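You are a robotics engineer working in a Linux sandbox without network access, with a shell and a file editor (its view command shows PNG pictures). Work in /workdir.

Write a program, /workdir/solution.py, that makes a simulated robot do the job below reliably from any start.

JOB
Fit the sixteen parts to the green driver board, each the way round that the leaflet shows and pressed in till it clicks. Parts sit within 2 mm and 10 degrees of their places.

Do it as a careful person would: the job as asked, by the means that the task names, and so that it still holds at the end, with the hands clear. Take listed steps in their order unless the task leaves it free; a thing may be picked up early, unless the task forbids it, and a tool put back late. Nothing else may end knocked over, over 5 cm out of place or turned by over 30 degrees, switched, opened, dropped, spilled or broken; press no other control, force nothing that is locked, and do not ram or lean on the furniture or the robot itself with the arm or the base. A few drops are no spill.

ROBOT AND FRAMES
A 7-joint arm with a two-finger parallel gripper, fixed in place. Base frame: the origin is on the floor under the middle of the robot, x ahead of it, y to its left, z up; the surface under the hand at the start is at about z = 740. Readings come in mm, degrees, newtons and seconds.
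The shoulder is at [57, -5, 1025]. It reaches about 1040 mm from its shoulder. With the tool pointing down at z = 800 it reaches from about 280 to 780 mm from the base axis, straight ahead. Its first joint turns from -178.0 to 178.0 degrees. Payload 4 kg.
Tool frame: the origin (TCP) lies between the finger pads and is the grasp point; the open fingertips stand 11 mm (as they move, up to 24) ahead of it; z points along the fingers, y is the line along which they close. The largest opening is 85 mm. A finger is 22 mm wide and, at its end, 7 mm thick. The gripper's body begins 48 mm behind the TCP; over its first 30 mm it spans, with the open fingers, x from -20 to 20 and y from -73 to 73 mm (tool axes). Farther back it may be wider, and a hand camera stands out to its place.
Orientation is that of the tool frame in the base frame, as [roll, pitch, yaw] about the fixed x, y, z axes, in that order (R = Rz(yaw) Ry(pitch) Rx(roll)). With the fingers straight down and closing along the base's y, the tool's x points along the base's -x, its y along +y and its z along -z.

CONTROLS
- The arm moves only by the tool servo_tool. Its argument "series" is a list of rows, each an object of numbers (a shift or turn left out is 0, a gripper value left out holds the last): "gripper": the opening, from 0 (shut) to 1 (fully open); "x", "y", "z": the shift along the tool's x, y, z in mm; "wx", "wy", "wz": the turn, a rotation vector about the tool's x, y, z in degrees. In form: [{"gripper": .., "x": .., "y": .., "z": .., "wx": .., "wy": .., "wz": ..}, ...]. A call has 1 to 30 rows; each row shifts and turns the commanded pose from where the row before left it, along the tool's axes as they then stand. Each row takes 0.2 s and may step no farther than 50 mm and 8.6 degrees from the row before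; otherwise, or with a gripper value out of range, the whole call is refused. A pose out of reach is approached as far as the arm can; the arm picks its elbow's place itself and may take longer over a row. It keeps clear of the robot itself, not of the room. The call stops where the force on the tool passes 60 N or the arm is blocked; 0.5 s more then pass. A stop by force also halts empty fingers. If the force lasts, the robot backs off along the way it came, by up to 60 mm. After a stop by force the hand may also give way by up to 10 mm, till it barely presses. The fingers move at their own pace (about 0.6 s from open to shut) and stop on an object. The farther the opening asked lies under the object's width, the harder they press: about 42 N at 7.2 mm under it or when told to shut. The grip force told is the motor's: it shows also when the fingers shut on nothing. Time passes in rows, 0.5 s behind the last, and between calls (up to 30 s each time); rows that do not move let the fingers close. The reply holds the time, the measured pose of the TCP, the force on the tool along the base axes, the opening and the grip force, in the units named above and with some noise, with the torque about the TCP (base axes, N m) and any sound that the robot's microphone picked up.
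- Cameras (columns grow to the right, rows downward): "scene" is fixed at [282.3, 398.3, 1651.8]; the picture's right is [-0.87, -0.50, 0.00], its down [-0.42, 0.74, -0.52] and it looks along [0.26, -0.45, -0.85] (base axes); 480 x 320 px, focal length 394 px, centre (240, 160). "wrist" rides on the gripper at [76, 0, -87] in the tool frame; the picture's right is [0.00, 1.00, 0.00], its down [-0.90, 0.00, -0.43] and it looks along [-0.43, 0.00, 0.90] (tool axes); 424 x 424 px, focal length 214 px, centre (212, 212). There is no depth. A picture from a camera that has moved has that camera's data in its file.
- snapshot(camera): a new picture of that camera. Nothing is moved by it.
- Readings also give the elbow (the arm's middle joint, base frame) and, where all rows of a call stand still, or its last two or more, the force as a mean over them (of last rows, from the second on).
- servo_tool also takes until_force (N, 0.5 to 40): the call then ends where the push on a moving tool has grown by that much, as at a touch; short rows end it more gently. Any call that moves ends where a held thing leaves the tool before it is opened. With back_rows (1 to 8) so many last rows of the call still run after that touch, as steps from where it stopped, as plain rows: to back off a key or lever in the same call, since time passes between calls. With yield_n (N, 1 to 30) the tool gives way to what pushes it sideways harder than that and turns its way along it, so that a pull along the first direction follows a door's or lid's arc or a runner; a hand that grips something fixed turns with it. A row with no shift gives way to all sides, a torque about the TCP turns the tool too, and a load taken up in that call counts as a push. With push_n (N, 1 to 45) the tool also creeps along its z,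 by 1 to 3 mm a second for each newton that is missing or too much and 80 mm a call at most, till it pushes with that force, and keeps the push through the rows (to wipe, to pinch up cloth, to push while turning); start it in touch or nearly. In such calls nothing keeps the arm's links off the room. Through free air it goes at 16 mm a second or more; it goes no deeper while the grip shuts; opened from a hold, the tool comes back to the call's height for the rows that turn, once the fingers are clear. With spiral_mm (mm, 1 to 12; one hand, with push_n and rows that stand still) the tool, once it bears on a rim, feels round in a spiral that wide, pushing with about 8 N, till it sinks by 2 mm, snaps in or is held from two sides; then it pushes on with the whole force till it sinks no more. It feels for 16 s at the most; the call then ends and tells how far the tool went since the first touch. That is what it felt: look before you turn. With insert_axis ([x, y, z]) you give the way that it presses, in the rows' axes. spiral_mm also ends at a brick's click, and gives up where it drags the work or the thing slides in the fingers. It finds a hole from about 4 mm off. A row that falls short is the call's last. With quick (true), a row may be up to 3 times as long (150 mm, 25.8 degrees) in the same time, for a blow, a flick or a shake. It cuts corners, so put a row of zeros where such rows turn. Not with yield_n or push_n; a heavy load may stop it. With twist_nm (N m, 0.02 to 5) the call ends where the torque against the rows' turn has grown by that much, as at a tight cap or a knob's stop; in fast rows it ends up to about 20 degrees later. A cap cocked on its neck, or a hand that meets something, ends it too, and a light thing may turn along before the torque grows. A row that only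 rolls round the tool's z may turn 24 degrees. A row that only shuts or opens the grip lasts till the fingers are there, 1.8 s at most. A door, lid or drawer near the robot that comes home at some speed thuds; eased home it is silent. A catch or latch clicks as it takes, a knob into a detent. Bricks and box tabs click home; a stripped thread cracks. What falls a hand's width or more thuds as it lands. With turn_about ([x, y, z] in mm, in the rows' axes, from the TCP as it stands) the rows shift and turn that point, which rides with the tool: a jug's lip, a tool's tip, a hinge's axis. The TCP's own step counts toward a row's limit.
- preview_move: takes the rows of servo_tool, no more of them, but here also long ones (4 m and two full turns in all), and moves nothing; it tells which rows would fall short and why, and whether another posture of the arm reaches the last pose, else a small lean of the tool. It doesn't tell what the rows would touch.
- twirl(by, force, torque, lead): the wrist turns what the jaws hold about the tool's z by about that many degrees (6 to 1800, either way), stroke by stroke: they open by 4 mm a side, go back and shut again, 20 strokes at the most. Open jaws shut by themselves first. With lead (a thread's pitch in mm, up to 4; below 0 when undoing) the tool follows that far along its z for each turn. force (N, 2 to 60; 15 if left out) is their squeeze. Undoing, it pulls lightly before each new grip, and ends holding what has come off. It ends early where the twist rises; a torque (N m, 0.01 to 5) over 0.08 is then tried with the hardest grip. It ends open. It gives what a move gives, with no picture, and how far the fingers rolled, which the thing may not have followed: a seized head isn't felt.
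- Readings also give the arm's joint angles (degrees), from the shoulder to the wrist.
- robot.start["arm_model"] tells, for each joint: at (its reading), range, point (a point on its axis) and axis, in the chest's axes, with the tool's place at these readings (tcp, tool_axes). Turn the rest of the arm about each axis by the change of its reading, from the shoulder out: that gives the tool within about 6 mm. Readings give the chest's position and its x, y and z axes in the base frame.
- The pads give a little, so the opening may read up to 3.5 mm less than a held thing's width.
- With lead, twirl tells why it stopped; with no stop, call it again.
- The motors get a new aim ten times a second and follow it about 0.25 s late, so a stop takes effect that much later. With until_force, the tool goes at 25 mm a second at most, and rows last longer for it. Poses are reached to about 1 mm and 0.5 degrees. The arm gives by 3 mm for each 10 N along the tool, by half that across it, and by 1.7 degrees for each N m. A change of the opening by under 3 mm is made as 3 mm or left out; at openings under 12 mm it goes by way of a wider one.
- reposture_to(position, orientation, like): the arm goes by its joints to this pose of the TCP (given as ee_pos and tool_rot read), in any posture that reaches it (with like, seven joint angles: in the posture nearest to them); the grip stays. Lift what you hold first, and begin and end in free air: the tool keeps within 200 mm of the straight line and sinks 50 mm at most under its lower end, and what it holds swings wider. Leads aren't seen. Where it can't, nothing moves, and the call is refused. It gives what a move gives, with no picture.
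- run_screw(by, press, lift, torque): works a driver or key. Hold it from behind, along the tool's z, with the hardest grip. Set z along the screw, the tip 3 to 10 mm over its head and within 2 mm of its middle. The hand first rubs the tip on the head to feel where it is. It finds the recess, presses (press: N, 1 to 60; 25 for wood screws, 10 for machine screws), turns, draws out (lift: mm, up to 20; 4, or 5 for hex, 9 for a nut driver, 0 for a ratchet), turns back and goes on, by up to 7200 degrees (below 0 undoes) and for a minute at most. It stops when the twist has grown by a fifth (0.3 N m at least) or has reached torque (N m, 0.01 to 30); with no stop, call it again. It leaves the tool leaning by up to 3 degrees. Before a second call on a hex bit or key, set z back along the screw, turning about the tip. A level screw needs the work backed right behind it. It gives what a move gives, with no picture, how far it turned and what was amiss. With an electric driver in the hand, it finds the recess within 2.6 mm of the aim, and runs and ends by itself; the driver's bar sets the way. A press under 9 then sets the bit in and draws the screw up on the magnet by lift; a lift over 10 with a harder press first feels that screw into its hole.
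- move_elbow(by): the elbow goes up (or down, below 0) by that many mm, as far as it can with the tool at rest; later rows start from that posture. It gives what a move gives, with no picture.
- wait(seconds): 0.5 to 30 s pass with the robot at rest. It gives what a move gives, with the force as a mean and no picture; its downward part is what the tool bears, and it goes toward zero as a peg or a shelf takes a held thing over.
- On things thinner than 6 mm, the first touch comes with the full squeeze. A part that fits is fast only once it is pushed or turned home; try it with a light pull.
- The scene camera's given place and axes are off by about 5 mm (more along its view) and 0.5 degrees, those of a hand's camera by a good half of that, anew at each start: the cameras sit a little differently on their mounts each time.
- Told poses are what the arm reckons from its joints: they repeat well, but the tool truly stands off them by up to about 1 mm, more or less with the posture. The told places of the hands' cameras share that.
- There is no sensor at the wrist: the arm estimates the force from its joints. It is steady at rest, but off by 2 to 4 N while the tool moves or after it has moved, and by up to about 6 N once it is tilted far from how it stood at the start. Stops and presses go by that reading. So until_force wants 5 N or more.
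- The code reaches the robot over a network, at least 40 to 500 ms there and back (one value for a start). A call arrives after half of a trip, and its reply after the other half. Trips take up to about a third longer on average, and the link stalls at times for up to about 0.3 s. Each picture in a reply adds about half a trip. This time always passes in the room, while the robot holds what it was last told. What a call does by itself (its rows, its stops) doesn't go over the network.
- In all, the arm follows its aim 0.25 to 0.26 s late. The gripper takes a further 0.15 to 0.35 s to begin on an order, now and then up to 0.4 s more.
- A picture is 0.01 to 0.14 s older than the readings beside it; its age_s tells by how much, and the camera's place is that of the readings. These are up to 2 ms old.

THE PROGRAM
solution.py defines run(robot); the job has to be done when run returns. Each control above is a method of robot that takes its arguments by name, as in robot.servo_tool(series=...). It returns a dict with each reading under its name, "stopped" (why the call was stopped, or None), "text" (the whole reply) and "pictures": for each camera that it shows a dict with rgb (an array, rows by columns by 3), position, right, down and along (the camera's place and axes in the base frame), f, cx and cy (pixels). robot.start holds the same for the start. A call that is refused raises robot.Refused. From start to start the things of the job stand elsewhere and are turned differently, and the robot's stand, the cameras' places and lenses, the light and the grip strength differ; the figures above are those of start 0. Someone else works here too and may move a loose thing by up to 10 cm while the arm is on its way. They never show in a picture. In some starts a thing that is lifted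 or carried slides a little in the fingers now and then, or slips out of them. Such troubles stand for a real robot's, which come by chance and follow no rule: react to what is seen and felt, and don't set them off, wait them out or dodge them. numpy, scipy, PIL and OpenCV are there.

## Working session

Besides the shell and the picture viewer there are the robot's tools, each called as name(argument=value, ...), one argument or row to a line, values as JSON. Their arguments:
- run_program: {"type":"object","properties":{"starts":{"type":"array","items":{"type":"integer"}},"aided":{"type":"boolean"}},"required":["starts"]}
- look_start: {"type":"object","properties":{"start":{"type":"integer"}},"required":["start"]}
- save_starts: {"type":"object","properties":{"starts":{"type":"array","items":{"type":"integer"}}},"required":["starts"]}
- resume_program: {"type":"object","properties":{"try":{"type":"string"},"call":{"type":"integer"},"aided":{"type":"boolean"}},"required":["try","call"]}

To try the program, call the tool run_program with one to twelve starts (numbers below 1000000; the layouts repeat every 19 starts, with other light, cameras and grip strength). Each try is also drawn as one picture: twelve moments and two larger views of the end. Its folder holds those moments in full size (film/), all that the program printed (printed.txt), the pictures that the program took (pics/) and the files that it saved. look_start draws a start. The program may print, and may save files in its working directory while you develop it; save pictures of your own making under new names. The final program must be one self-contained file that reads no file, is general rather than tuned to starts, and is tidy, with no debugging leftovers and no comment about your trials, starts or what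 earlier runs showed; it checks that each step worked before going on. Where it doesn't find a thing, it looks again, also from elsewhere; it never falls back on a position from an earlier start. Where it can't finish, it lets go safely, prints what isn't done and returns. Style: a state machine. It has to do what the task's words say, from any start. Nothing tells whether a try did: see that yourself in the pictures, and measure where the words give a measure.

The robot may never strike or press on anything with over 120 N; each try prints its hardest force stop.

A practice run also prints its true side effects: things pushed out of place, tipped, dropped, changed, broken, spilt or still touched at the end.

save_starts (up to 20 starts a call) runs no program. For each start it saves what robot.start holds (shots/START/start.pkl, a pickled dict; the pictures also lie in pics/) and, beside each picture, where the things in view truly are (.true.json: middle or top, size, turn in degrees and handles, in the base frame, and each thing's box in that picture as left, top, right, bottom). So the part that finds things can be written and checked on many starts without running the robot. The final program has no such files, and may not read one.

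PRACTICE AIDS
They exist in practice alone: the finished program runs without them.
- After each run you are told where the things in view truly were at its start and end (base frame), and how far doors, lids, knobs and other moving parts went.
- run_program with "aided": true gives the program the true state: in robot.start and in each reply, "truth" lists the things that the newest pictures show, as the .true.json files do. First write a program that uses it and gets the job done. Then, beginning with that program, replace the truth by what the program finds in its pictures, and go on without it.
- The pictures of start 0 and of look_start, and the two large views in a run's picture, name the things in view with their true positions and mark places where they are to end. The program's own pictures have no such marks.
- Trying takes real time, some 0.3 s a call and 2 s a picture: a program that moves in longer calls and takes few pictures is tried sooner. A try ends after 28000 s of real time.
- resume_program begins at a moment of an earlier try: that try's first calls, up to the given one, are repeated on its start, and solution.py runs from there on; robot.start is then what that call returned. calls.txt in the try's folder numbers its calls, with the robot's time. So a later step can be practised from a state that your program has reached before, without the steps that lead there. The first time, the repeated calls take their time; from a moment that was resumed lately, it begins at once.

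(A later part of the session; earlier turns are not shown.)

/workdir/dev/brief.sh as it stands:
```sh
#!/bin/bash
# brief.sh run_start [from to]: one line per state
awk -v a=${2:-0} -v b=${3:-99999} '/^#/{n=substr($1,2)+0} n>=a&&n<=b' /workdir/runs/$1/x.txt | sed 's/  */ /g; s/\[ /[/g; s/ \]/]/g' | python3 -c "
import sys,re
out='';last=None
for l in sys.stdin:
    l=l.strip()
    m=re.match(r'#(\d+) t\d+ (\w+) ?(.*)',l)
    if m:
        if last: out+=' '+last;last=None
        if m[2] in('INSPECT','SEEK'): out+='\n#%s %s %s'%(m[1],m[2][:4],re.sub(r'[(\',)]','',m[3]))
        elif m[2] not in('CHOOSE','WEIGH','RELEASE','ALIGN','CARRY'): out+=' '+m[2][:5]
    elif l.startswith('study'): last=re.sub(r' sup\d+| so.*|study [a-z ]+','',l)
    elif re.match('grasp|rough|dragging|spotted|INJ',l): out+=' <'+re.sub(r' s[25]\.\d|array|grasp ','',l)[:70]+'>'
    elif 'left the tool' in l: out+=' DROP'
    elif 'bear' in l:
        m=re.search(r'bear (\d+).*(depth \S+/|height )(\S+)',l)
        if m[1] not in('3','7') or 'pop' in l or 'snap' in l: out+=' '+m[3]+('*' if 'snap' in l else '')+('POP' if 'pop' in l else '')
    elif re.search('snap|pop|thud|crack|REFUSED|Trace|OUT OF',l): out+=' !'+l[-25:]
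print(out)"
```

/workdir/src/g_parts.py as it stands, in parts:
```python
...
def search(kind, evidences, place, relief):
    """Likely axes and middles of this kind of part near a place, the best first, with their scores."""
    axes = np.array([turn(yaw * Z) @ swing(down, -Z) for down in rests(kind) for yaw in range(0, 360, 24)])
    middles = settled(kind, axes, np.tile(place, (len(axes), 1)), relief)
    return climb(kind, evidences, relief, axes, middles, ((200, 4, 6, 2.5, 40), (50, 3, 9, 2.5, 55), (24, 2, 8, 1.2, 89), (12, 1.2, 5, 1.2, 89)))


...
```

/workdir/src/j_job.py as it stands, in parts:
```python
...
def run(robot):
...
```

```bash
cd /workdir && for s in 38 41 43 50 52; do echo "== $s"; dev/brief.sh 032_start$s | cut -c1-230; done; ls runs/032_start39 runs/032_start39/pics | tail -20
```

```text
== 38
 SURVE <spotted [('contro', [762, -160, 756]), ('relay', [798, -57, 766]), ('r>
#57 INSP controller 0 3 [761.9 -160.2 756.3] tilt1 mis0.41 lead0.47 PICK <2.3 w18.0 tilt+7> INSER -0.5 1.5 5.4* VERIF
#101 INSP chip 1 3 [693.2 250.3 760.7] tilt0 mis0.36 lead0.10 PICK <3.5 w35.6 tilt+0> INSER -0.5 2.3 5.4* VERIF
#152 INSP capacitor 2 6 [549.8 -337.7 757.7] tilt90 mis0.29 lead0.08 PICK <6.9 w15.6 tilt+52> INSER 0.1 3.0 5.9* VERIF
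#202 INSP power module 3 3 [693.7 -101.8 759.5] tilt0 mis0.44 lead0.54 PICK <1.7 w20.3 tilt+0> INSER 0.7 2.1 5.6* VERIF
#243 INSP driver 4 6 [622.7 53.9 759.8] tilt0 mis0.56 lead0.85 PICK <1.8 w15.1 tilt+0> INSER 4.2 4.3 4.4 4.5 VERIF PRESS 1.9 0.6* VERIF
#305 INSP driver 5 3 [474.2 160.5 751.] tilt0 mis0.42 lead0.97 PICK <1.8 w15.1 tilt+0> INSER 3.5 3.6 4.7 4.7 4.7 !1.4 1.4 2.] gap 18.8 snap VERIF
#350 INSP driver 6 6 [741.9 78.4 760.] tilt0 mis0.57 lead0.81 PICK <1.8 w15.1 tilt+0> INSER 5.5 5.7 5.8 5.8 VERIF PRESS 1.7 0.4* VERIF
#417 INSP driver 7 6 [590.7 223.5 765.6] tilt0 mis0.62 lead1.17 PICK <1.8 w15.1 tilt+0> INSER 5.1 5.2 5.2 5.3 VERIF PRESS 2.0 0.4* VERIF
#484 INSP plug 8 3 [531.8 130.2 757.7] tilt90 mis0.19 lead0.15 PICK <6.8 w12.6 tilt+30> INSER 0.9 1.6 3.0 6.5* VERIF
#526 INSP plug 9 3 [534. 215.2 759.8] tilt0 mis0.22 lead0.28 PICK <1.6 w12.6 tilt+0> INSER 0.2 2.2 2.3 6.6* VERIF
#568 INSP plug 10 3 [610.9 298.1 759.4] tilt0 mis0.17 lead0.24 PICK <1.5 w15.6 tilt+0> INSER 0.8 2.9 6.6* VERIF
#607 INSP plug 11 3 [610.2 331.5 750.5] tilt0 mis0.22 lead0.18 PICK <1.6 w12.6 tilt+0> INSER 0.2 1.5 2.2 6.9* VERIF
#651 INSP yellow fuse 12 6 [714.5 -365. 756.4] tilt97 mis0.45 lead0.17 PICK <24.7 w18.8 tilt+18> STAGE
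#692 INSP yellow fuse 12 6 [418.1 -332.7 742.8] tilt87 mis0.49 lead0.25 PICK <9.4 w18.8 tilt+57> INSER -0.1 2.2 3.3 9.7* VERIF
#747 INSP red fuse 13 5 [671.7 -397.3 747.6] tilt87 mis0.27 lead0.29 PICK <None> <rough 6.8 w20.0 tilt-19> PUT_A
#790 INSP red fuse 13 6 [414.8 -336.4 743.1] tilt87 mis0.33 lead0.24 PICK <18.9 w18.8 tilt-4> STAGE
#831 INSP red fuse 13 6 [383.3 -381.5 743.3] tilt87 mis0.29 lead0.25 PICK <10.3 w18.8 tilt+57> INSER 0.3 2.4 6.1* VERIF
#886 INSP relay 14 3 [798.6 -55.1 765.3] tilt0 mis0.17 lead0.47 PICK <1.9 w28.4 tilt+7> INSER 0.8 2.9 6.2* VERIF
#927 INSP relay 15 3 [793.8 -369.2 765.3] tilt0 mis0.22 lead0.34 PICK <2.2 w12.5 tilt+23> INSER 0.8 1.6 1.7 6.1* VERIF REVIE LEAVE
== 41
 SURVE <spotted [('relay', [751, -327, 747]), ('relay', [721, -102, 769]), ('c>
#56 INSP controller 0 3 [766.6 168.5 756.] tilt0 mis0.26 lead0.50 PICK <3.1 w18.0 tilt+7> INSER 0.4 2.5 5.4* VERIF
#105 INSP chip 1 6 [850.7 310.9 744.6] tilt179 mis0.14 lead0.02 PICK <34.2 w35.6 tilt+52> STAGE
#146 INSP chip 1 6 [535.2 -148.9 757.3] tilt89 mis0.33 lead0.01 PICK <10.6 w35.6 tilt-29> STAGE
#187 INSP chip 1 3 [535.8 -146.8 754.1] tilt0 mis0.31 lead0.22 PICK <3.5 w35.6 tilt+0> INSER 0.8 3.3 4.7 4.7 4.8 VERIF PRESS 1.3 -1.1* VERIF
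#241 INSP capacitor 2 6 [622.1 -94.3 762.4] tilt90 mis0.33 lead0.10 PICK <5.9 w15.6 tilt+52> INSER 0.7 1.6 1.7 1.7 INSER 0.9 3.7 6.5* VERIF
#312 INSP power module 3 3 [768.2 -152.5 764.] tilt21 mis0.21 lead0.66 PICK <8.5 w42.3 tilt+13> INSER 0.1 2.4 3.6 6.2* VERIF
#358 INSP driver 4 3 [693. 165.5 758.7] tilt0 mis0.35 lead0.84 PICK <1.8 w15.1 tilt+0> INSER 5.6 5.7 5.8 5.8 VERIF PRESS 1.3 0.2* VERIF
#411 INSP driver 5 6 [572.2 331.8 765.2] tilt0 mis0.51 lead1.02 PICK <1.8 w15.1 tilt+0> INSER 5.2 5.4 6.2* VERIF
#461 INSP driver 6 3 [493.9 324.9 750.3] tilt0 mis0.42 lead0.73 PICK <4.5 w20.1 tilt+7> INSER 4.2 4.4 5.5* VERIF
#498 INSP driver 7 3 [633.9 412.6 759.5] tilt0 mis0.30 lead0.90 PICK <2.2 w15.1 tilt+7> INSER 4.3 5.6* VERIF
#541 INSP plug 8 3 [531.1 159.4 759.1] tilt1 mis0.14 lead0.25 PICK <1.5 w12.6 tilt-1> INSER 0.1 1.6 1.7 6.0* VERIF
#581 INSP plug 9 3 [610.7 354.6 765.4] tilt1 mis0.18 lead0.19 PICK <1.5 w12.6 tilt+1> INSER 0.7 2.5 6.3* VERIF
#624 INSP plug 10 3 [515.6 283. 759.3] tilt1 mis0.16 lead0.21 PICK <1.5 w15.6 tilt+1> INSER 0.9 2.5 6.1* VERIF
#675 INSP plug 11 3 [574.5 408. 756.9] tilt89 mis0.07 lead0.14 PICK <20.8 w12.6 tilt+1> STAGE
#707 INSP plug 11 3 [411. 340.1 748.2] tilt89 mis0.14 lead0.12 PICK <13.0 w12.6 tilt+44> STAGE
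#739 INSP plug 11 3 [412.2 339.2 750.3] tilt1 mis0.12 lead0.15 PICK <1.5 w12.6 tilt-1> INSER 0.3 3.0 6.0* VERIF
#790 INSP yellow fuse 12 4 [806.3 -202.8 750.5] tilt114 mis0.24 lead0.15 PICK <39.2 w18.8 tilt+46> STAGE
#823 INSP yellow fuse 12 3 [536.2 -127.6 758.4] tilt178 mis0.20 lead0.18 PICK <20.4 w4.4 tilt+45> STAGE
#856 INSP yellow fuse 12 4 [538.2 -183.5 758.3] tilt88 mis0.25 lead0.20 PICK <6.9 w4.4 tilt+58> INSER 0.6 2.5 6.7* VERIF
#902 INSP red fuse 13 3 [684.7 -276.8 750.9] tilt88 mis0.13 lead0.29 PICK <10.3 w18.8 tilt+43> INSER -4.4 -4.4 -4.3 -4.4 INSER 0.8 0.8 0.8 0.8 INSER -3.3 -2.4 -2.3 -1.5 INSER -1.3 0.9 0.9 0.9 PUT_A
#1018 INSP red fuse 13 3 [538.2 149.9 751.3] tilt86 mis0.20 lead0.37 PICK <11.2 w18.8 tilt+34> INSER -0.7 1.0 2.7 6.3* VERIF
#1069 INSP relay 14 3 [720.4 -102.1 770.3] tilt0 mis0.20 lead0.68 PICK <1.0 w12.5 tilt+0> INSER 0.4 2.4 3.6 6.3* VERIF
#1112 INSP relay 15 6 [750. -327.5 746.3] tilt91 mis0.28 lead0.46 PICK <16.9 w31.7 tilt-22> STAGE
#1153 INSP relay 15 6 [532.7 -129.7 755.2] tilt90 mis0.30 lead0.44 PICK <5.8 w28.4 tilt+45> INSER -0.2 1.9 3.4 6.1* VERIF REVIE LEAVE
== 43
 SURVE <spotted [('relay', [694, -86, 763]), ('power ', [765, -92, 759]), ('co>
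#58 INSP controller 0 6 [666.7 207.5 761.8] tilt0 mis0.51 lead0.40 PICK <1.8 w18.0 tilt+0> INSER 2.0 2.0 3.2 3.2 3.3 INSER 1.0 1.8 2.9 3.0 3.1 RESUR
#156 INSP controller 0 6 [541.6 -162.5 755.5] tilt3 mis0.48 lead0.38 PICK <2.7 w18.0 tilt-7> INSER 2.8 2.5 4.2 4.4 4.6 VERIF 3 [584.5 -20.7 776.7] tilt4 mis0.37 lead0.33 PRESS -0.6* VERIF
#241 INSP chip 1 3 [763.1 301. 760.9] tilt2 mis0.36 lead0.15 PICK <4.7 w35.6 tilt-17> INSER 1.0 3.8 4.9 5.1 5.1 VERIF PRESS 1.9* VERIF
#296 INSP capacitor 2 5 [775. -214. 760.7] tilt58 mis0.26 lead0.35 PICK <4.6 w15.6 tilt+50> INSER 1.3 6.7* VERIF
#346 INSP power module 3 2 [765.6 -95.8 768.4] tilt67 sup-774 mis0.17 lead0.03
#353 SEEK power module 3 <spotted [('power ', [727, -8, 756])]>
#364 INSP power module 3 6 [724.9 -7. 758.9] tilt1 mis0.46 lead0.51 PICK <1.8 w20.3 tilt-1> INSER 0.7 2.4 5.2* VERIF
#420 INSP driver 4 3 [525.3 197.4 759.7] tilt0 mis0.40 lead0.83 PICK <2.2 w15.1 tilt+6> INSER 6.4 6.6 5.2 5.3 VERIF PRESS 1.3 2.3* VERIF
#476 INSP driver 5 6 [651.2 165.1 760.] tilt1 mis0.54 lead0.90 PICK <2.3 w15.1 tilt+1> INSER 0.8 5.7 5.7 5.8 5.8 VERIF PRESS 2.1 0.6* VERIF
#542 INSP driver 6 6 [566.9 332.9 765.9] tilt0 mis0.63 lead1.11 PICK <1.9 w15.1 tilt+0> INSER 5.0 5.1 5.2 5.2 VERIF PRESS 2.4 0.7* VERIF
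#605 INSP driver 7 3 [639.9 400.5 747.4] tilt105 mis0.43 lead0.79 PICK <18.9 w20.1 tilt-45> STAGE
#639 INSP driver 7 6 [413.9 335.5 750.] tilt0 mis0.46 lead1.03 PICK <1.9 w15.1 tilt+0> INSER 4.5 4.5 4.6 4.6 VERIF PRESS 2.5 0.9* VERIF
#716 INSP plug 8 3 [475. 191.3 750.5] tilt0 mis0.21 lead0.14 PICK <1.5 w12.6 tilt+0> INSER 2.3 3.7 7.3* VERIF
#757 INSP plug 9 3 [590. 181.1 764.9] tilt0 mis0.20 lead0.11 PICK <1.7 w12.6 tilt+0> INSER 1.1 2.0 2.4 6.9* VERIF
#799 INSP plug 10 3 [590.5 211.6 765.8] tilt0 mis0.15 lead0.20 PICK <1.5 w12.6 tilt+0> INSER 0.6 1.2 1.7 6.6* VERIF
#841 INSP plug 11 3 [531.6 295.6 759.6] tilt1 mis0.20 lead0.23 PICK <1.6 w15.6 tilt-1> INSER 1.1 2.1 2.3 6.7* VERIF
#892 INSP yellow fuse 12 6 [729.4 -318.8 752.1] tilt87 mis0.32 lead0.29 PICK <None> <rough 12.9 w24.0 tilt-19> PUT_A
#936 INSP yellow fuse 12 3 [544.4 -164.8 751.5] tilt87 mis0.27 lead0.38 PICK <11.0 w18.8 tilt+35> INSER 0.2 2.4 5.8* VERIF
#981 INSP red fuse 13 6 [618.7 -229.2 758.1] tilt87 mis0.35 lead0.33 PICK <10.2 w18.8 tilt+50> INSER -0.1 1.8 2.6 8.9* VERIF
#1032 INSP relay 14 6 [694.7 -84.5 764.7] tilt0 mis0.30 lead0.81 PICK <1.1 w12.5 tilt-7> INSER 1.0 3.0 5.3* VERIF
#1088 INSP relay 15 3 [652.2 -302.4 770.6] tilt0 mis0.11 lead0.85 PICK <1.1 w12.5 tilt-6> INSER 0.7 2.9 5.3* VERIF REVIE LEAVE
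== 50
 SURVE <spotted [('relay', [710, -170, 765]), ('power ', [764, -129, 760]), ('>
#60 INSP controller 0 3 [778.7 159.1 758.1] tilt23 mis0.25 lead0.63 PICK <8.3 w18.0 tilt+37> INSER -0.4 3.2 3.8 3.9 4.0 VERIF 3 [450.4 -114.9 776.2] tilt0 mis0.63 lead0.23 PRESS 2.4 -1.7* VERIF
#126 INSP chip 1 3 [813. 305.3 751.5] tilt21 mis0.16 lead0.30 PICK <15.5 w16.4 tilt+23> STAGE
#155 INSP chip 1 3 [415.3 336.6 745.2] tilt0 mis0.27 lead0.18 PICK <3.5 w35.6 tilt+0> INSER 0.2 2.6 5.5* VERIF
#198 INSP capacitor 2 5 [540.3 -332.9 756.9] tilt90 mis0.24 lead0.07 PICK <12.0 w15.6 tilt+61> INSER -0.3 -0.3 -0.4 0.9 INSER 0.8 0.9 0.9 0.8 PUT_A
#272 INSP capacitor 2 6 [423.2 329.3 747.9] tilt89 mis0.21 lead0.05 PICK <10.0 w15.6 tilt+59> PUT_A
#315 INSP capacitor 2 6 [425.9 326.8 748.1] tilt89 mis0.26 lead0.12 PICK <9.5 w15.6 tilt+59> INSER -0.1 4.9* VERIF
#368 INSP power module 3 3 [765.5 -127.6 758.5] tilt0 mis0.31 lead0.51 PICK <2.3 w20.3 tilt-7> INSER 0.3 1.1 5.0* VERIF
#411 INSP driver 4 5 [746.6 2. 758.7] tilt0 mis0.44 lead0.74 PICK <1.9 w15.1 tilt+0> INSER 5.4 5.5 5.6 5.6 VERIF PRESS 1.6 0.3* VERIF
#480 INSP driver 5 6 [718.8 206.8 764.6] tilt0 mis0.54 lead1.30 PICK <2.0 w15.1 tilt+0> INSER 5.3 5.4 5.5 5.6 VERIF PRESS 1.8 0.3* VERIF
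#547 INSP driver 6 6 [583.9 263. 764.9] tilt0 mis0.57 lead1.24 PICK <1.8 w15.1 tilt+0> INSER 5.8 5.9 6.0 6.1 VERIF PRESS 1.6 0.3* VERIF
#619 INSP driver 7 6 [512.2 274.4 759.3] tilt0 mis0.51 lead1.04 PICK <2.1 w15.1 tilt+0> INSER 5.9 6.0 6.0 6.1 VERIF PRESS 1.3 0.1* VERIF
#686 INSP plug 8 3 [587.1 154.1 765.] tilt0 mis0.21 lead0.16 PICK <1.5 w12.6 tilt+0> ! way there; nothing moved ! way there; nothing moved ! way there; nothing moved INSER 0.0 2.9 6.5* VERIF
#733 INSP plug 9 3 [479.7 164.7 750.9] tilt2 mis0.18 lead0.17 PICK <1.5 w12.6 tilt-2> INSER -0.6 1.6 2.8 5.6* VERIF
#776 INSP plug 10 3 [618.3 220.9 765.1] tilt0 mis0.15 lead0.26 PICK <1.5 w12.6 tilt+0> DROP LOST
#802 SEEK plug 10 <spotted [('plug', [566, -54, 774])]>
#821 INSP plug 10 3 [564.8 -55.1 774.7] tilt62 mis0.24 lead0.22 PICK <4.4 w15.6 tilt+32> INSER -1.3 1.1 5.0* VERIF
#871 INSP plug 11 3 [798.2 257.1 758.6] tilt0 mis0.15 lead0.30 PICK <2.2 w15.6 tilt+15> DROP LOST
#896 SEEK plug 11 <spotted [('plug', [794, 216, 756])]>
#905 INSP plug 11 3 [796.1 215.9 754.5] tilt88 mis0.14 lead0.29 PICK <14.4 w15.6 tilt+16> STAGE DROP PUT_A LOST
#931 SEEK plug 11 <spotted [('plug', [681, 168, 761])]>
#940 INSP plug 11 3 [681.4 167.8 761.1] tilt89 mis0.25 lead0.27 PICK <7.5 w15.6 tilt+59> INSER -1.2 1.7 5.1* VERIF
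#985 INSP yellow fuse 12 6 [792.1 -362.7 751.2] tilt88 mis0.28 lead0.29 PICK <None> <rough 12.4 w24.0 tilt+19> PUT_A
#1033 INSP yellow fuse 12 6 [414.2 -345.7 742.9] tilt88 mis0.39 lead0.26 PICK <10.5 w18.8 tilt+50> INSER -0.1 2.1 6.1* VERIF
#1086 INSP red fuse 13 3 [537.6 -263.5 751.2] tilt88 mis0.25 lead0.28 PICK <9.9 w18.8 tilt+50> PUT_A
#1115 INSP red fuse 13 3 [413.4 -337.7 742.2] tilt86 mis0.22 lead0.27 PICK <10.4 w18.8 tilt+49> INSER -0.3 2.2 6.5* VERIF
#1158 INSP relay 14 3 [709.2 -170.2 764.3] tilt0 mis0.21 lead0.80 PICK <1.0 w12.5 tilt+0> INSER 0.8 3.0 5.9* VERIF
#1198 INSP relay 15 3 [602.7 -245.1 770.9] tilt0 mis0.26 lead0.73 PICK <1.0 w12.5 tilt+0> INSER -0.6 1.5 4.8* VERIF REVIE LEAVE
== 52
 SURVE <spotted [('relay', [667, -52, 770]), ('power ', [769, 29, 760]), ('rel>
#69 INSP controller 0 3 [781.3 150.7 755.5] tilt0 mis0.22 lead0.61 PICK <2.4 w18.0 tilt+7> INSER -0.4 1.9 2.4 5.5* VERIF
#114 INSP chip 1 3 [814.5 429.8 759.9] tilt0 mis0.19 lead0.20 PICK <7.6 w35.6 tilt-37> INSER -1.3 0.8 4.8* VERIF
#164 INSP capacitor 2 3 [787.4 -199.1 763.] tilt90 mis0.20 lead0.10 PICK <15.7 w15.6 tilt+14> STAGE
#197 INSP capacitor 2 6 [457. -298.7 747.3] tilt89 mis0.30 lead0.03 PICK <6.9 w15.6 tilt+51> INSER 0.4 0.6 0.7 1.7 INSER 1.9 2.7 2.8 4.9 11.8* VERIF
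#276 INSP power module 3 3 [770.3 28.5 758.7] tilt0 mis0.35 lead0.53 PICK <5.6 w42.3 tilt+0> INSER 0.8 3.0 6.1* VERIF
#320 INSP driver 4 6 [594.5 291.7 765.] tilt0 mis0.50 lead0.89 PICK <1.8 w15.1 tilt+0> INSER 4.3 4.8 5.1* VERIF
#374 INSP driver 5 6 [690.7 258.4 756.3] tilt106 mis0.44 lead0.55 PICK <29.2 w20.1 tilt+9> STAGE
#416 INSP driver 5 4 [442.7 303.6 747.2] tilt106 mis0.41 lead0.57 PICK <18.8 w20.1 tilt-46> STAGE
#450 INSP driver 5 6 [433.9 322. 750.1] tilt0 mis0.43 lead0.97 PICK <1.8 w15.1 tilt+0> PUT_A DROP LOST
#493 SEEK driver 5 <spotted [('driver', [590, 206, 754])]>
#514 INSP driver 5 3 [589.4 207.3 756.5] tilt132 mis0.33 lead0.30 PICK <28.8 w15.1 tilt-10> STAGE
#545 INSP driver 5 3 [439.9 246. 750.8] tilt179 mis0.26 lead0.26 PICK <20.1 w15.1 tilt-37> STAGE DROP PUT_A LOST
#572 SEEK driver 5 <spotted [('driver', [423, 275, 749])]>
#581 INSP driver 5 4 [540.5 300.7 750.] tilt0 mis0.41 lead0.86 PICK <5.7 w20.1 tilt-23> <rough 6.7 w24.0 tilt+9> PUT_A
#613 INSP driver 5 6 [429.1 376.6 750.3] tilt0 mis0.49 lead0.86 PICK <2.3 w15.1 tilt+0> INSER 4.5 4.7 4.7 4.8 VERIF PRESS 1.7 0.4* VERIF
#672 INSP driver 6 3 [422.7 275.3 747.5] tilt131 mis0.24 lead0.17 PICK <28.5 w15.1 tilt-18> STAGE ! way there; nothing moved ! way there; nothing moved ! way there; nothing moved ! way there; nothing moved ! way there; nothing mov
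#709 INSP driver 6 3 [445.7 302.5 750.7] tilt179 mis0.31 lead0.16 PICK <19.8 w15.1 tilt-37> STAGE
#753 INSP driver 6 3 [456.1 289. 750.] tilt93 mis0.43 lead0.44 PICK <8.7 w15.1 tilt-33> INSER 3.8 4.0 3.9 4.4 VERIF 3 [586.8 111. 776.9] tilt1 mis0.42 lead0.97 PRESS 1.4 0.4* VERIF
#809 INSP driver 7 3 [728.1 493.4 746.9] tilt107 mis0.35 lead0.48 PICK <29.5 w20.1 tilt+35> STAGE
#841 INSP driver 7 3 [458.8 288.4 747.1] tilt105 mis0.43 lead0.56 PICK <18.7 w20.1 tilt-45> STAGE
#874 INSP driver 7 5 [446.1 299.8 750.1] tilt0 mis0.45 lead0.92 PICK <1.8 w15.1 tilt+0> INSER 4.4 4.7 5.1* VERIF
#928 INSP plug 8 3 [660.1 283.1 764.9] tilt0 mis0.20 lead0.21 PICK <1.5 w15.6 tilt+0> INSER 0.2 0.3 0.3 0.3 INSER 0.0 0.3 0.3 0.3 INSER 0.9 2.1 2.2 7.0* VERIF
#999 INSP plug 9 3 [657.8 315.8 764.7] tilt1 mis0.17 lead0.28 PICK <1.5 w12.6 tilt+1> INSER 1.2 1.8 1.9 7.1* VERIF
#1045 INSP plug 10 3 [612.4 337.5 764.6] tilt0 mis0.17 lead0.19 PICK <1.5 w12.6 tilt+0> INSER 1.7 2.9 3.0 3.6 8.4* VERIF
#1090 INSP plug 11 3 [573.7 420.3 758.8] tilt0 mis0.21 lead0.14 PICK <1.5 w15.6 tilt+0> INSER 1.5 3.6 6.7* VERIF
#1129 INSP yellow fuse 12 6 [637.9 -145.7 757.3] tilt87 mis0.29 lead0.31 PICK <11.0 w18.8 tilt+42> INSER 0.2 1.6 6.4* VERIF
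#1182 INSP red fuse 13 3 [707.7 -166.1 757.4] tilt88 mis0.27 lead0.34 PICK <9.8 w18.8 tilt+51> PUT_A
#1215 INSP red fuse 13 6 [589.9 -106.7 751.4] tilt87 mis0.30 lead0.27 PICK <10.3 w18.8 tilt+57> INSER -0.1 -0.3 5.8* VERIF
#1271 INSP relay 14 3 [666.4 -52.2 770.4] tilt0 mis0.24 lead0.72 PICK <1.0 w12.5 tilt+0> INSER -0.4 0.9 5.4* VERIF
#1315 INSP relay 15 3 [824.6 101.5 764.] tilt0 mis0.15 lead0.84 PICK <2.1 w28.4 tilt+15> INSER 1.9 7.8* VERIF REVIE LEAVE
966_wrist.json
966_wrist.png
969_wrist.json
969_wrist.png
972_wrist.json
972_wrist.png
975_wrist.json
975_wrist.png
978_wrist.json
978_wrist.png
979_wrist.json
979_wrist.png
987_wrist.json
987_wrist.png
988_wrist.json
988_wrist.png
991_wrist.json
991_wrist.png
993_wrist.json
993_wrist.png
```

```bash
cd /workdir && ls runs/032_start39 | head -30; ls runs/032_start39/pics | sort -n | tail -12; ls runs/032_start39/film; tail -c 2500 runs/032_start39/x.txt; cat src/a_head.py
```

```text
calls.txt
ev.pkl
film
film.png
pics
printed.txt
solution.py
x.txt
1034_wrist.json
1034_wrist.png
1035_wrist.json
1035_wrist.png
1039_wrist.json
1039_wrist.png
1040_wrist.json
1040_wrist.png
1043_wrist.json
1043_wrist.png
1046_wrist.json
1046_wrist.png
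00_0s.png
01_55s.png
02_109s.png
03_179s.png
04_284s.png
05_395s.png
06_609s.png
07_790s.png
08_980s.png
09_1210s.png
10_1420s.png
11_1741s.png
    local [-0.1 -0.3 -0.1] [0.  0.  0.2] n4 mis0.09
      offset [-0.2 -0.2  4.9] [-0.  -0.6  0.3]
#892 t1576 INSERT 
    #894 bear 5 [0.1 0.1] depth 0.7/0.9 [ 0.3 -0.4  0.4] F [0.6 3.7 5.7] g12.8   
    #895 bear 11 [ 0.1 -0. ] depth 1.5/1.7 [-0.1 -0.7  0.3] F [-0.8  4.2 11.2] g12.8   
    #896 bear 17 [-0.1 -0.1] depth 3.1/3.3 [-0.3 -0.7  0.4] F [ 0.6  4.8 16.9] g12.8   
    #897 bear 24 [-0.1 -0.2] depth 5.8/6.0 [-0.4 -1.   0.3] F [-0.1  5.1 23.8] g12.8  snap 
    #898 bear 7 [-0.1 -0.2] depth 5.8/6.0 [-0.  -0.9  0.4] F [0.6 1.4 6.1] g12.8   
#898 t1593 RELEASE 
#902 t1598 VERIFY 
      local [ 0.  -0.3 -0.1] [-0.   0.   0.3] n7 mis0.14
#904 t1600 CHOOSE 
#904 t1600 INSPECT ('relay', 15)
   study relay 2 [ 529.4 -143.4  764.6] tilt0 sup1416 mis0.18 lead0.85 so1.00
   study relay 3 [ 529.4 -143.5  764.6] tilt0 sup1369 mis0.17 lead0.92 so1.00
#913 t1614 PICK 
   grasp 1.0 w12.5 s5.0 tilt+0
   #917 seen [-0.2 -0.1 -0. ] sup1182 mis0.33
      at grip: planned gap 7.1 now 7.4 sunk -0.2/-0.3
      grip ask11.0 gap12.8 f4.5
      grip ask0.0 gap12.8 f25.1
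#924 t1632 WEIGH 
   #926 hand [-0.2  0.  -1.2] [-0.1  0.6  0.1] gap 12.8
#926 t1632 CARRY 
   #929 hand [-0.2  0.  -1.3] [-0.   0.6  0.2] gap 12.8
      local [0.2 0.  0. ] [-0.   0.  -0.1] n6 mis0.08
      offset [-0.  -0.7 30.1] [-0.1 -0.2  0. ]
#929 t1639 ALIGN 
   #931 hand [-0.2  0.  -1.9] [-0.   0.7  0.1] gap 12.8
      local [ 0.1 -0.1  0.1] [-0.  0.  0.] n5 mis0.07
      offset [ 0.3 -0.2  5.4] [-0.1 -0.3 -0.1]
#935 t1647 INSERT 
    #937 bear 5 [ 0.2 -0.1] depth -0.5/1.4 [-0.4  0.5 -0.1] F [-0.5  4.2  4.7] g12.8   
    #938 bear 11 [ 0.3 -0.1] depth 1.3/3.2 [-0.6  0.4 -0.1] F [ 0.3  3.8 10.6] g12.8   
    #939 bear 17 [ 0.4 -0.2] depth 2.2/4.1 [-0.8  0.4 -0.1] F [-0.2  4.2 16.9] g12.8   
    #940 bear 24 [ 0.5 -0.3] depth 4.7/6.6 [-0.9  0.1 -0.1] F [-1.1  6.6 23.7] g12.8  snap 
    #941 bear 7 [ 0.6 -0.3] depth 4.7/6.6 [-0.5  0.2 -0.1] F [-0.7  2.4  6.1] g12.8   
#941 t1664 RELEASE 
#945 t1670 VERIFY 
      local [0.5 0.8 0.1] [0.  0.  0.5] n8 mis0.13
#947 t1671 CHOOSE 
#947 t1671 REVIEW 
   board 4 [-1.1 -0.6 -0. ] [ 0.2  0.1 -0.4] mis0.09
#959 t1685 PRESS 
    #964 bear 6 height -0.4 F [-0.9  3.3  6.8] g0.0   
    #965 bear 22 height -0.9 F [-0.9  6.  22.5] g0.0   
    #966 bear 36 height -1.5 F [-0.   6.7 36.5] g0.0   
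    #967 bear 3 height -0.6 F [0.  2.9 3.2] g0.0   
#969 t1715 SETTLE 
#969 t1715 CHOOSE 
#969 t1715 REVIEW 
   board 4 [ 0.2 -0.1 -0.1] [ 0.1 -0.2  0.1] mis0.12
#983 t1735 LEAVE 
import collections
import contextlib
import functools
import itertools
import math
import re

import cv2
import numpy as np
from scipy import ndimage, optimize, spatial
from scipy.spatial.transform import Rotation

cv2.setNumThreads(1)


# --------------------------------------------------------------------------- geometry

X, Y, Z = np.eye(3)


def turn(vector):
    """Rotation matrix of a rotation vector in degrees."""
    return cv2.Rodrigues(np.radians(np.asarray(vector, float)))[0]


def turn_of(matrix):
    """Rotation vector, in degrees, of a rotation matrix."""
    return Rotation.from_matrix(matrix).as_rotvec(degrees=True)


def unit(vector):
    return vector / np.linalg.norm(vector)


def angle_between(a, b):
    return math.degrees(math.acos(np.clip(unit(a) @ unit(b), -1, 1)))


def swing(a, b):
    """The shortest rotation that takes direction a to direction b."""
    axis = np.cross(a, b)
    if np.linalg.norm(axis) < 1e-6:
        axis = np.cross(a, X if abs(unit(a)[0]) < 0.9 else Y)
    return turn(unit(axis) * angle_between(a, b))


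def skew(v):
    return np.array([[0, -v[2], v[1]], [v[2], 0, -v[0]], [-v[1], v[0], 0]])


class Pose:
    """A rigid frame: axes as the columns of R, origin t in mm."""

    def __init__(self, R=None, t=(0, 0, 0)):
        self.R = np.eye(3) if R is None else np.asarray(R, float)
        self.t = np.asarray(t, float)

    def __matmul__(self, other):
        if isinstance(other, Pose):
            return Pose(self.R @ other.R, self.R @ other.t + self.t)
        return np.asarray(other, float) @ self.R.T + self.t

    def inv(self):
        return Pose(self.R.T, -self.R.T @ self.t)

    def shifted(self, shift):
        return Pose(self.R, self.t + shift)

    def nudged(self, twist):
        """Shifted by twist[:3] and turned about its own origin by twist[3:] (radians, outer axes)."""
        return Pose(turn(np.degrees(twist[3:])) @ self.R, self.t + twist[:3])

    def angle_to(self, other):
        return math.degrees(math.acos(np.clip((np.sum(self.R * other.R) - 1) / 2, -1, 1)))


CORNERS = np.array(list(itertools.product((0, 1), repeat=3)), bool)


def corners(lo, hi):
    return np.where(CORNERS, np.asarray(hi, float)[..., None, :], np.asarray(lo, float)[..., None, :])
```

```bash
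cd /workdir && cat src/h_arm.py
```

```text
# --------------------------------------------------------------------------- the arm's reach and the room it needs

UPPER_ARM, FOREARM, HAND = 421.0, 314.4, 309.5
SHOULDER = np.array([60.0, 0.0, 1025.0])
LIMITS = np.array([175, 126, 175, 145, 175, 117, 175.0])


def signed_angle(a, b, axis):
    return np.degrees(np.arctan2((np.cross(a, b) * axis).sum(-1), (a * b).sum(-1)))


def postures(axes, origins):
    """For tool poses: the joint angles, with the elbow up and the wrist bent either way, and how awkward they are."""
    hand = axes[:, :, 2]
    line = origins - HAND * hand - SHOULDER
    span = np.linalg.norm(line, axis=1, keepdims=True)
    line = line / span
    up = (Z - line * line[:, 2:]) / np.sqrt(1.0001 - line[:, 2:] ** 2)
    along = np.clip((UPPER_ARM ** 2 - FOREARM ** 2 + span ** 2) / (2 * span), -UPPER_ARM + 0.1, UPPER_ARM - 0.1)
    upper = line * along + up * np.sqrt(UPPER_ARM ** 2 - along ** 2)
    upper, fore, span = upper / UPPER_ARM, (line * span - upper) / FOREARM, span[:, 0]
    wrist_axis = np.cross(fore, hand)

    def bend(a, b):
        return np.degrees(np.arccos(np.clip((a * b).sum(1), -1, 1)))

    joints = np.c_[np.degrees(np.arctan2(line[:, 1], line[:, 0])), bend(upper, Z), 0 * span, bend(upper, fore),
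                   signed_angle(np.cross(upper, fore), wrist_axis, -fore), bend(fore, hand),
                   signed_angle(wrist_axis, -axes[:, :, 1], -hand)]
    flipped = joints * (1, 1, 1, 1, 1, -1, 1) - np.sign(joints) * (0, 0, 0, 0, 180, 0, 180)
    joints = np.stack([joints, flipped])
    room = LIMITS - np.abs(joints)
    bent = np.minimum(np.abs(joints[..., 5:6]) / 25, 1)
    room[..., 4::2] = room[..., 4::2] * bent + 25 * (1 - bent)
    cost = ((np.maximum(22 - room, 0) / 12) ** 2).sum(2) + (bent[..., 0] * joints[..., 4] / 110) ** 4
    cost += 2 * (1 - bent[..., 0]) + (np.maximum(span - 685, 0) / 25) ** 2
    return joints, np.where((room.min(2) > 5) & (span > 300) & (span < 722), cost, np.inf)


def awkwardness(axes, origins):
    return postures(axes, origins)[1].min(0)


def strain_along(axes, origins, start):
    """How awkward the joints get as they follow these poses from the start angles."""
    (joints, costs), total = postures(axes, origins), 0
    for step in range(1, len(axes)):
        jumps = np.abs(joints[:, step] - start)[:, 4:].sum(1)
        start, total = joints[jumps.argmin(), step], total + min(costs[jumps.argmin(), step], 25) / (len(axes) - 1) + 12 * (jumps.min() > 220)
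    return total


def pointing_down(yaw, lean=(0, 0, 0)):
    """Tool axes: the fingers down and the camera on the side of yaw, then turned by the level rotation vector lean."""
    return turn(lean) @ turn(yaw * Z) @ np.diag([1.0, -1.0, -1.0])


def yaw_and_lean(axes):
    lean = swing(-Z, axes[:, 2])
    side = lean.T @ axes[:, 0]
    return math.degrees(math.atan2(side[1], side[0])), turn_of(lean)


def leaning(angle, bearing):
    """The lean that points the fingers towards this bearing."""
    return angle * (turn(bearing * Z) @ -Y)


def bearing_of(point):
    return math.degrees(math.atan2(point[1], point[0] - SHOULDER[0]))


def lattice(solids, step):
    """Points on the surfaces of boxes."""
    points = []
    for solid in solids:
        grid = np.stack(np.meshgrid(*(np.linspace(a, b, 1 + math.ceil((b - a) / step)) for a, b in zip(solid.lo, solid.hi))), -1).reshape(-1, 3)
        grid = grid[((grid == solid.lo) | (grid == solid.hi)).any(1)]
        if solid.form == "round":
            grid[:, :2] *= (np.abs(grid[:, :2]).max(1) / np.maximum(np.linalg.norm(grid[:, :2], axis=1), 1))[:, None]
        points.append(grid)
    return np.vstack(points).astype("f4")


@functools.cache
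def hand_points(gap, slack, sparse=False):
    """Points on the fingers, as they open from this gap by slack on each side, and on the rest of the hand."""
    inner, outer, tip = gap / 2, gap / 2 + slack, pad_tip(gap)
    fingers = pair(lambda s: [Solid("grey", 11, (s * inner, s * (outer + 7)), (tip - 27, tip)),
                              Solid("black", 7.5, (s * (outer + 7), s * (outer + 14.5)), (tip - 27, tip - 7))])
    rest = [*pair(lambda s: [Solid("black", 11, (s * inner, s * (outer + 17)), (-18, tip - 27))]),
            Solid("black", 20, min(outer + 34, 73), (-48, -18)), Solid("black", 20, 73, (-95, -48)),
            Solid("black", (-55, -20), 18, (-122, -85)), Solid("black", (20, 98), 22, (-117, -85)), Solid("black", (30, 81), 45, (-168, -145))]
    wrist = [Solid("black", 38, 38, (-145, -90), "round"), Solid("white", 47, 47, (-355, -145), "round")]
    if sparse:
        return lattice(fingers, 999), np.vstack([lattice(rest, 999), *(solid.tips()[::3] for solid in wrist)]).astype("f4")
    return lattice(fingers, 3.2), np.vstack([lattice(rest, 9.5), lattice(wrist, 19)])


class Obstacles:
    """The relief, widened a little for the fingers and more for the rest of the hand."""

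    def __init__(self, relief):
        self.exact, self.fine, self.coarse = relief, relief.widened(1), relief.widened(5)

    @staticmethod
    def room(relief, points, axes, origins):
        """For each pose, how far these points stay above the relief."""
        axes, origins, step = axes.astype("f4"), origins.astype("f4"), 1 + 150000 // len(points)
        return np.concatenate([np.zeros(0)] + [relief.clearance(points @ axes[i:i + step].transpose(0, 2, 1) + origins[i:i + step, None])
                                               for i in range(0, len(axes), step)])


def routes(start, joints, goal, points, obstacles, margin):
    """Lists of tool poses that lead from start to goal with the points a margin above the obstacles, the easiest first."""
    (yaw, lean), (last_yaw, last_lean) = yaw_and_lean(start.R), yaw_and_lean(goal.R)
    ends = np.array([[bearing_of(p.t), math.hypot(*(p.t - SHOULDER)[:2]), p.t[2]] for p in (start, goal)])
    shortest, options = (last_yaw - yaw + 180) % 360 - 180, []
    for spin, (inward, upright) in itertools.product((shortest, shortest - math.copysign(360, shortest)), ((0, 0), (60, 1), (150, 1), (-80, 1))):
        count = 1 + int(max(abs(spin) / 7, np.linalg.norm(last_lean - lean) / 7, np.linalg.norm(goal.t - start.t) / 25, 8 * (inward != 0)))
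        share = np.linspace(0, 1, count + 1)
        bulge = np.sin(math.pi * share)
        axes = np.array([pointing_down(yaw + s * spin, (lean + s * (last_lean - lean)) * (1 - upright * b)) for s, b in zip(share, bulge)])
        bearing, radius, z = (ends[0] + share[:, None] * (ends[1] - ends[0]) - np.outer(bulge, inward * Y)).T
        origins = np.c_[SHOULDER[0] + radius * np.cos(np.radians(bearing)), radius * np.sin(np.radians(bearing)), z]
        options.append((count / 10 + abs(inward) / 30 + upright + strain_along(axes, origins, joints), axes, origins))
    for _, axes, origins in sorted(options, key=lambda option: option[0]):
        lift = np.maximum(margin - obstacles.room(obstacles.coarse, points, axes, origins), 0)
        needed = ndimage.maximum_filter1d(np.where(lift > 0, origins[:, 2] + lift, 0), 3)
        origins[:, 2] = np.maximum(origins[:, 2], np.minimum(np.maximum.accumulate(needed), np.maximum.accumulate(needed[::-1])[::-1]))
        if lift.max() < 250:
            yield [Pose(R, t) for R, t in zip(axes, origins)] + [goal]


# --------------------------------------------------------------------------- moving the arm

GAPS = ((0, 5.9, 10.1, 16.8, 26.1, 37.8, 50.7, 67.9, 84.6), (0, 0.06, 0.12, 0.2, 0.3, 0.45, 0.6, 0.8, 1))
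OPEN = GAPS[0][-1]
TOUCH = 6.0


class Arm:
    """The robot's controls, with the commanded pose (aim) and the latest readings."""

    def __init__(self, robot):
        self.robot, self.reply = robot, robot.start
        self.aim, self.mount = self.measured(), Pose()
        self.clicked, self.pops = False, []

    @property
    def gap(self):
        return self.reply["finger_gap"]

    @property
    def is_empty(self):
        return self.gap < 2.5

    def measured(self):
        return Pose(Rotation.from_euler("xyz", self.reply["tool_rot"], degrees=True).as_matrix(), self.reply["ee_pos"])

    def listen(self, reply):
        """Notes whether the part at hand has clicked in and stayed so, and where any other part has popped out."""
        for sound in re.findall("snap|pop", str(reply.get("heard"))):
            if sound == "pop" and not self.clicked:
                self.pops.append(self.aim @ (0, 0, pad_tip(self.gap)))
            self.clicked = sound == "snap"
        return reply

    def note(self, reply):
        """Takes in a move's readings; where a part has left the tool, once the fingers have shut. Tells whether the move ran to its end."""
        self.reply = self.listen(reply)
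        if "left the tool" in str(reply["stopped"]):
            self.reply = self.listen(self.robot.wait(seconds=1))
        return not reply["stopped"]

    def servo(self, rows, **options):
        return self.note(self.robot.servo_tool(series=rows, **options))

    def rows(self, poses, step, angle=8):
        """Rows of at most step mm that lead through the poses, in tenths as the robot takes them, and the aim after each."""
        rows, aims = [], [self.aim]
        for pose in poses:
            count = math.ceil(max(np.linalg.norm(pose.t - aims[-1].t) / step, aims[-1].angle_to(pose) / angle) - 0.02)
            for left in range(count, 0, -1):
                rest = aims[-1].inv() @ pose
                row = np.round(np.r_[rest.t, turn_of(rest.R)] / left, 1)
                rows.append(dict(zip(("x", "y", "z", "wx", "wy", "wz"), row.tolist())))
                aims.append(aims[-1] @ Pose(turn(row[3:]), row[:3]))
        return rows, aims

    def can_follow(self, poses):
        stride = 1 + len(poses) // 28
        rows = self.rows(poses[::-stride][::-1], 500, 90)[0]
        with contextlib.suppress(self.robot.Refused):
            return not rows or "short" not in self.robot.preview_move(series=rows)["text"]
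        return False

    def follow(self, poses, step=40, rest=1, gap=None, **options):
        """Moves through the poses and rests for some rows. Tells whether the last one was reached."""
        rows, aims = self.rows(poses, step)
        rows, aims = rows + [{"x": 0.0} for _ in range(rest)], aims[1:] + aims[-1:] * rest
        if gap is not None and rows:
            rows[0]["gripper"] = float(np.interp(gap, *GAPS))
        for first in range(0, len(rows), 30):
            if not self.servo(rows[first:first + 30], **options):
                self.aim = self.measured()
                return False
            self.aim = aims[first:first + 30][-1]
        if rest > 1 and np.linalg.norm(self.measured().t - self.aim.t) > 2 or self.measured().angle_to(self.aim) > 4:
            self.servo([{"x": 0.0}] * 3)
        error = self.aim.inv() @ self.measured()
        if np.linalg.norm(error.t) > (5 if rest > 1 else 12) or error.angle_to(Pose()) > 4:
            self.aim = self.measured()
            return False
        if rest > 1 and not options:
            self.aim = self.aim @ Pose(turn(turn_of(error.R) / 3), error.t / 3)
        return True

    def shift(self, shift, step=15, **options):
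        return self.follow([self.aim.shifted(shift)], step, **options)

    def travel(self, goal, obstacles, load=None, gap=None, margin=14):
        """Goes to a pose over the obstacles, with the points of a held part (in the tool frame) as load."""
        points = np.vstack([*hand_points(round(max(self.gap, gap or 0) / 4) * 4, 2), *([] if load is None else [load])]).astype("f4")
        for last in (False, True):
            poses = next(filter(self.can_follow, itertools.islice(routes(self.aim, self.reply["joint angles"], goal, points, obstacles, margin), 4)), None)
            if poses and (poses[0].t[2] < self.aim.t[2] + 6 or self.follow(poses[:1], 25, rest=0)) and self.follow(poses, rest=2, gap=gap):
                return True
            if last or load is not None and self.is_empty:
                return False
            self.reposture(goal, points, obstacles)

    def reposture(self, goal, points, obstacles):
        """Rises well clear of everything and takes, by the joints, the usual posture above the goal."""
        stops = []
        for pose in (self.aim, goal):
            inward = SHOULDER[:2] + unit((pose.t - SHOULDER)[:2]) * np.clip(np.linalg.norm((pose.t - SHOULDER)[:2]), 420, 560)
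            stops.append(Pose(pose.R, (*inward, max(pose.t[2], BOARD_TOP + 110 - (points @ pose.R[2]).min()))))
        self.shift(np.clip(25 - obstacles.coarse.clearance(self.aim @ points), 0, 70) * Z)
        self.follow(stops[:1])
        yaw, lean = yaw_and_lean(goal.R)
        for rank, axes in itertools.product((0, 1, None), (goal.R, pointing_down(yaw, lean / 2), pointing_down(bearing_of(goal.t)))):
            joints, awkward = (values[:, 0] for values in postures(axes[None], stops[1].t[None]))
            if np.isfinite(np.sort(awkward)[rank or 0]):
                like = {} if rank is None else {"like": joints[np.argsort(awkward)[rank]].tolist()}
                with contextlib.suppress(self.robot.Refused):
                    angles = Rotation.from_matrix(axes).as_euler("xyz", degrees=True)
                    self.note(self.robot.reposture_to(position=stops[1].t.tolist(), orientation=angles.tolist(), **like))
                    self.aim = self.measured()
                    return

    def reach(self, goal, step=4, **options):
        """Moves gently to a pose, until it touches something."""
        return self.follow([goal], step, until_force=TOUCH, **options)

    def trim(self, goal, point):
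        """Brings a point of the tool frame level with its place at the goal. The arm moves in steps of a mm, so tilts do the rest."""
        for _ in range(4):
            tool = self.measured()
            error, lever = (goal @ point - tool @ point) * (1, 1, 0), tool.R[2] @ point
            if np.linalg.norm(error) < 0.16:
                break
            if np.linalg.norm((goal.t - tool.t)[:2]) > 0.75:
                self.reach(Pose(goal.R, self.aim.t + (goal.t - tool.t) * (0.8, 0.8, 0)), rest=2)
            elif abs(lever) > 12:
                self.reach(Pose(turn(np.degrees(np.cross(Z, error) / lever)) @ self.aim.R, self.aim.t), rest=2)

    def withdraw(self, shift):
        """Moves away from something that the tool has pressed on, and takes the pose that it gets to as its aim."""
        self.shift(shift * 0.4, 4, rest=0)
        self.shift(shift * 0.6, rest=2)
        self.aim = self.measured()

    def open(self, gap):
        self.servo([{"gripper": float(np.interp(gap, *GAPS))}])

    def grip(self, width):
        """Shuts the fingers by steps until they touch, so that a part settles between them before it is squeezed."""
        for gap in np.arange(width - 1.5, 2, -3.2):
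            self.open(gap)
            if self.reply["grasp_force"] > 4:
                break
        self.open(0)

    def give(self):
        """How far the tool gives way outwards for each newton that it pushes down with."""
        outward = (self.aim.t - SHOULDER) * (1, 1, 0)
        return 0.0003 * outward - 0.045 * unit(outward)

    def push(self, direction, force, rest, path=()):
        """Presses along a direction with this force, while it moves through the poses of a path and then rests for some rows."""
        rows = self.rows(path, 1.25, 1.25)[0] + [{"x": 0.0}] * rest
        self.servo(rows[:30], push_n=force, insert_axis=(self.aim.R.T @ direction).tolist())
        self.aim = self.measured()

    def look(self):
        """A wrist picture, taken when the arm has come to rest."""
        before = self.measured()
        for _ in range(3):
            view = View(self.listen(self.robot.snapshot(camera="wrist"))["pictures"]["wrist"], self.gap, self.mount)
            if np.linalg.norm(view.tool.t - before.t) < 0.7 and view.tool.angle_to(before) < 0.5:
                break
            before = view.tool
        return view
```

```bash
cd /workdir && cat > dev/last.py <<'E'
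import sys,glob,re,cv2,numpy as np
# last.py out.png run... : the last four wrist pictures of each run
rows=[]
for r in sys.argv[2:]:
    fs=sorted(glob.glob(f'runs/{r}/pics/*_wrist.png'),key=lambda f:int(re.search(r'(\d+)_wrist',f)[1]))
    ims=[];
    for f in fs[::-1]:
        im=cv2.imread(f)
        if not ims or np.abs(im.astype(int)-ims[-1]).mean()>12: ims.append(im.astype(int))
        if len(ims)==4:break
    rows.append(np.hstack(ims).astype('u1'))
cv2.imwrite(sys.argv[1],np.vstack(rows))
E
python3 dev/last.py /tmp/l.png 032_start39 032_start40
```

```text
(no output)
```

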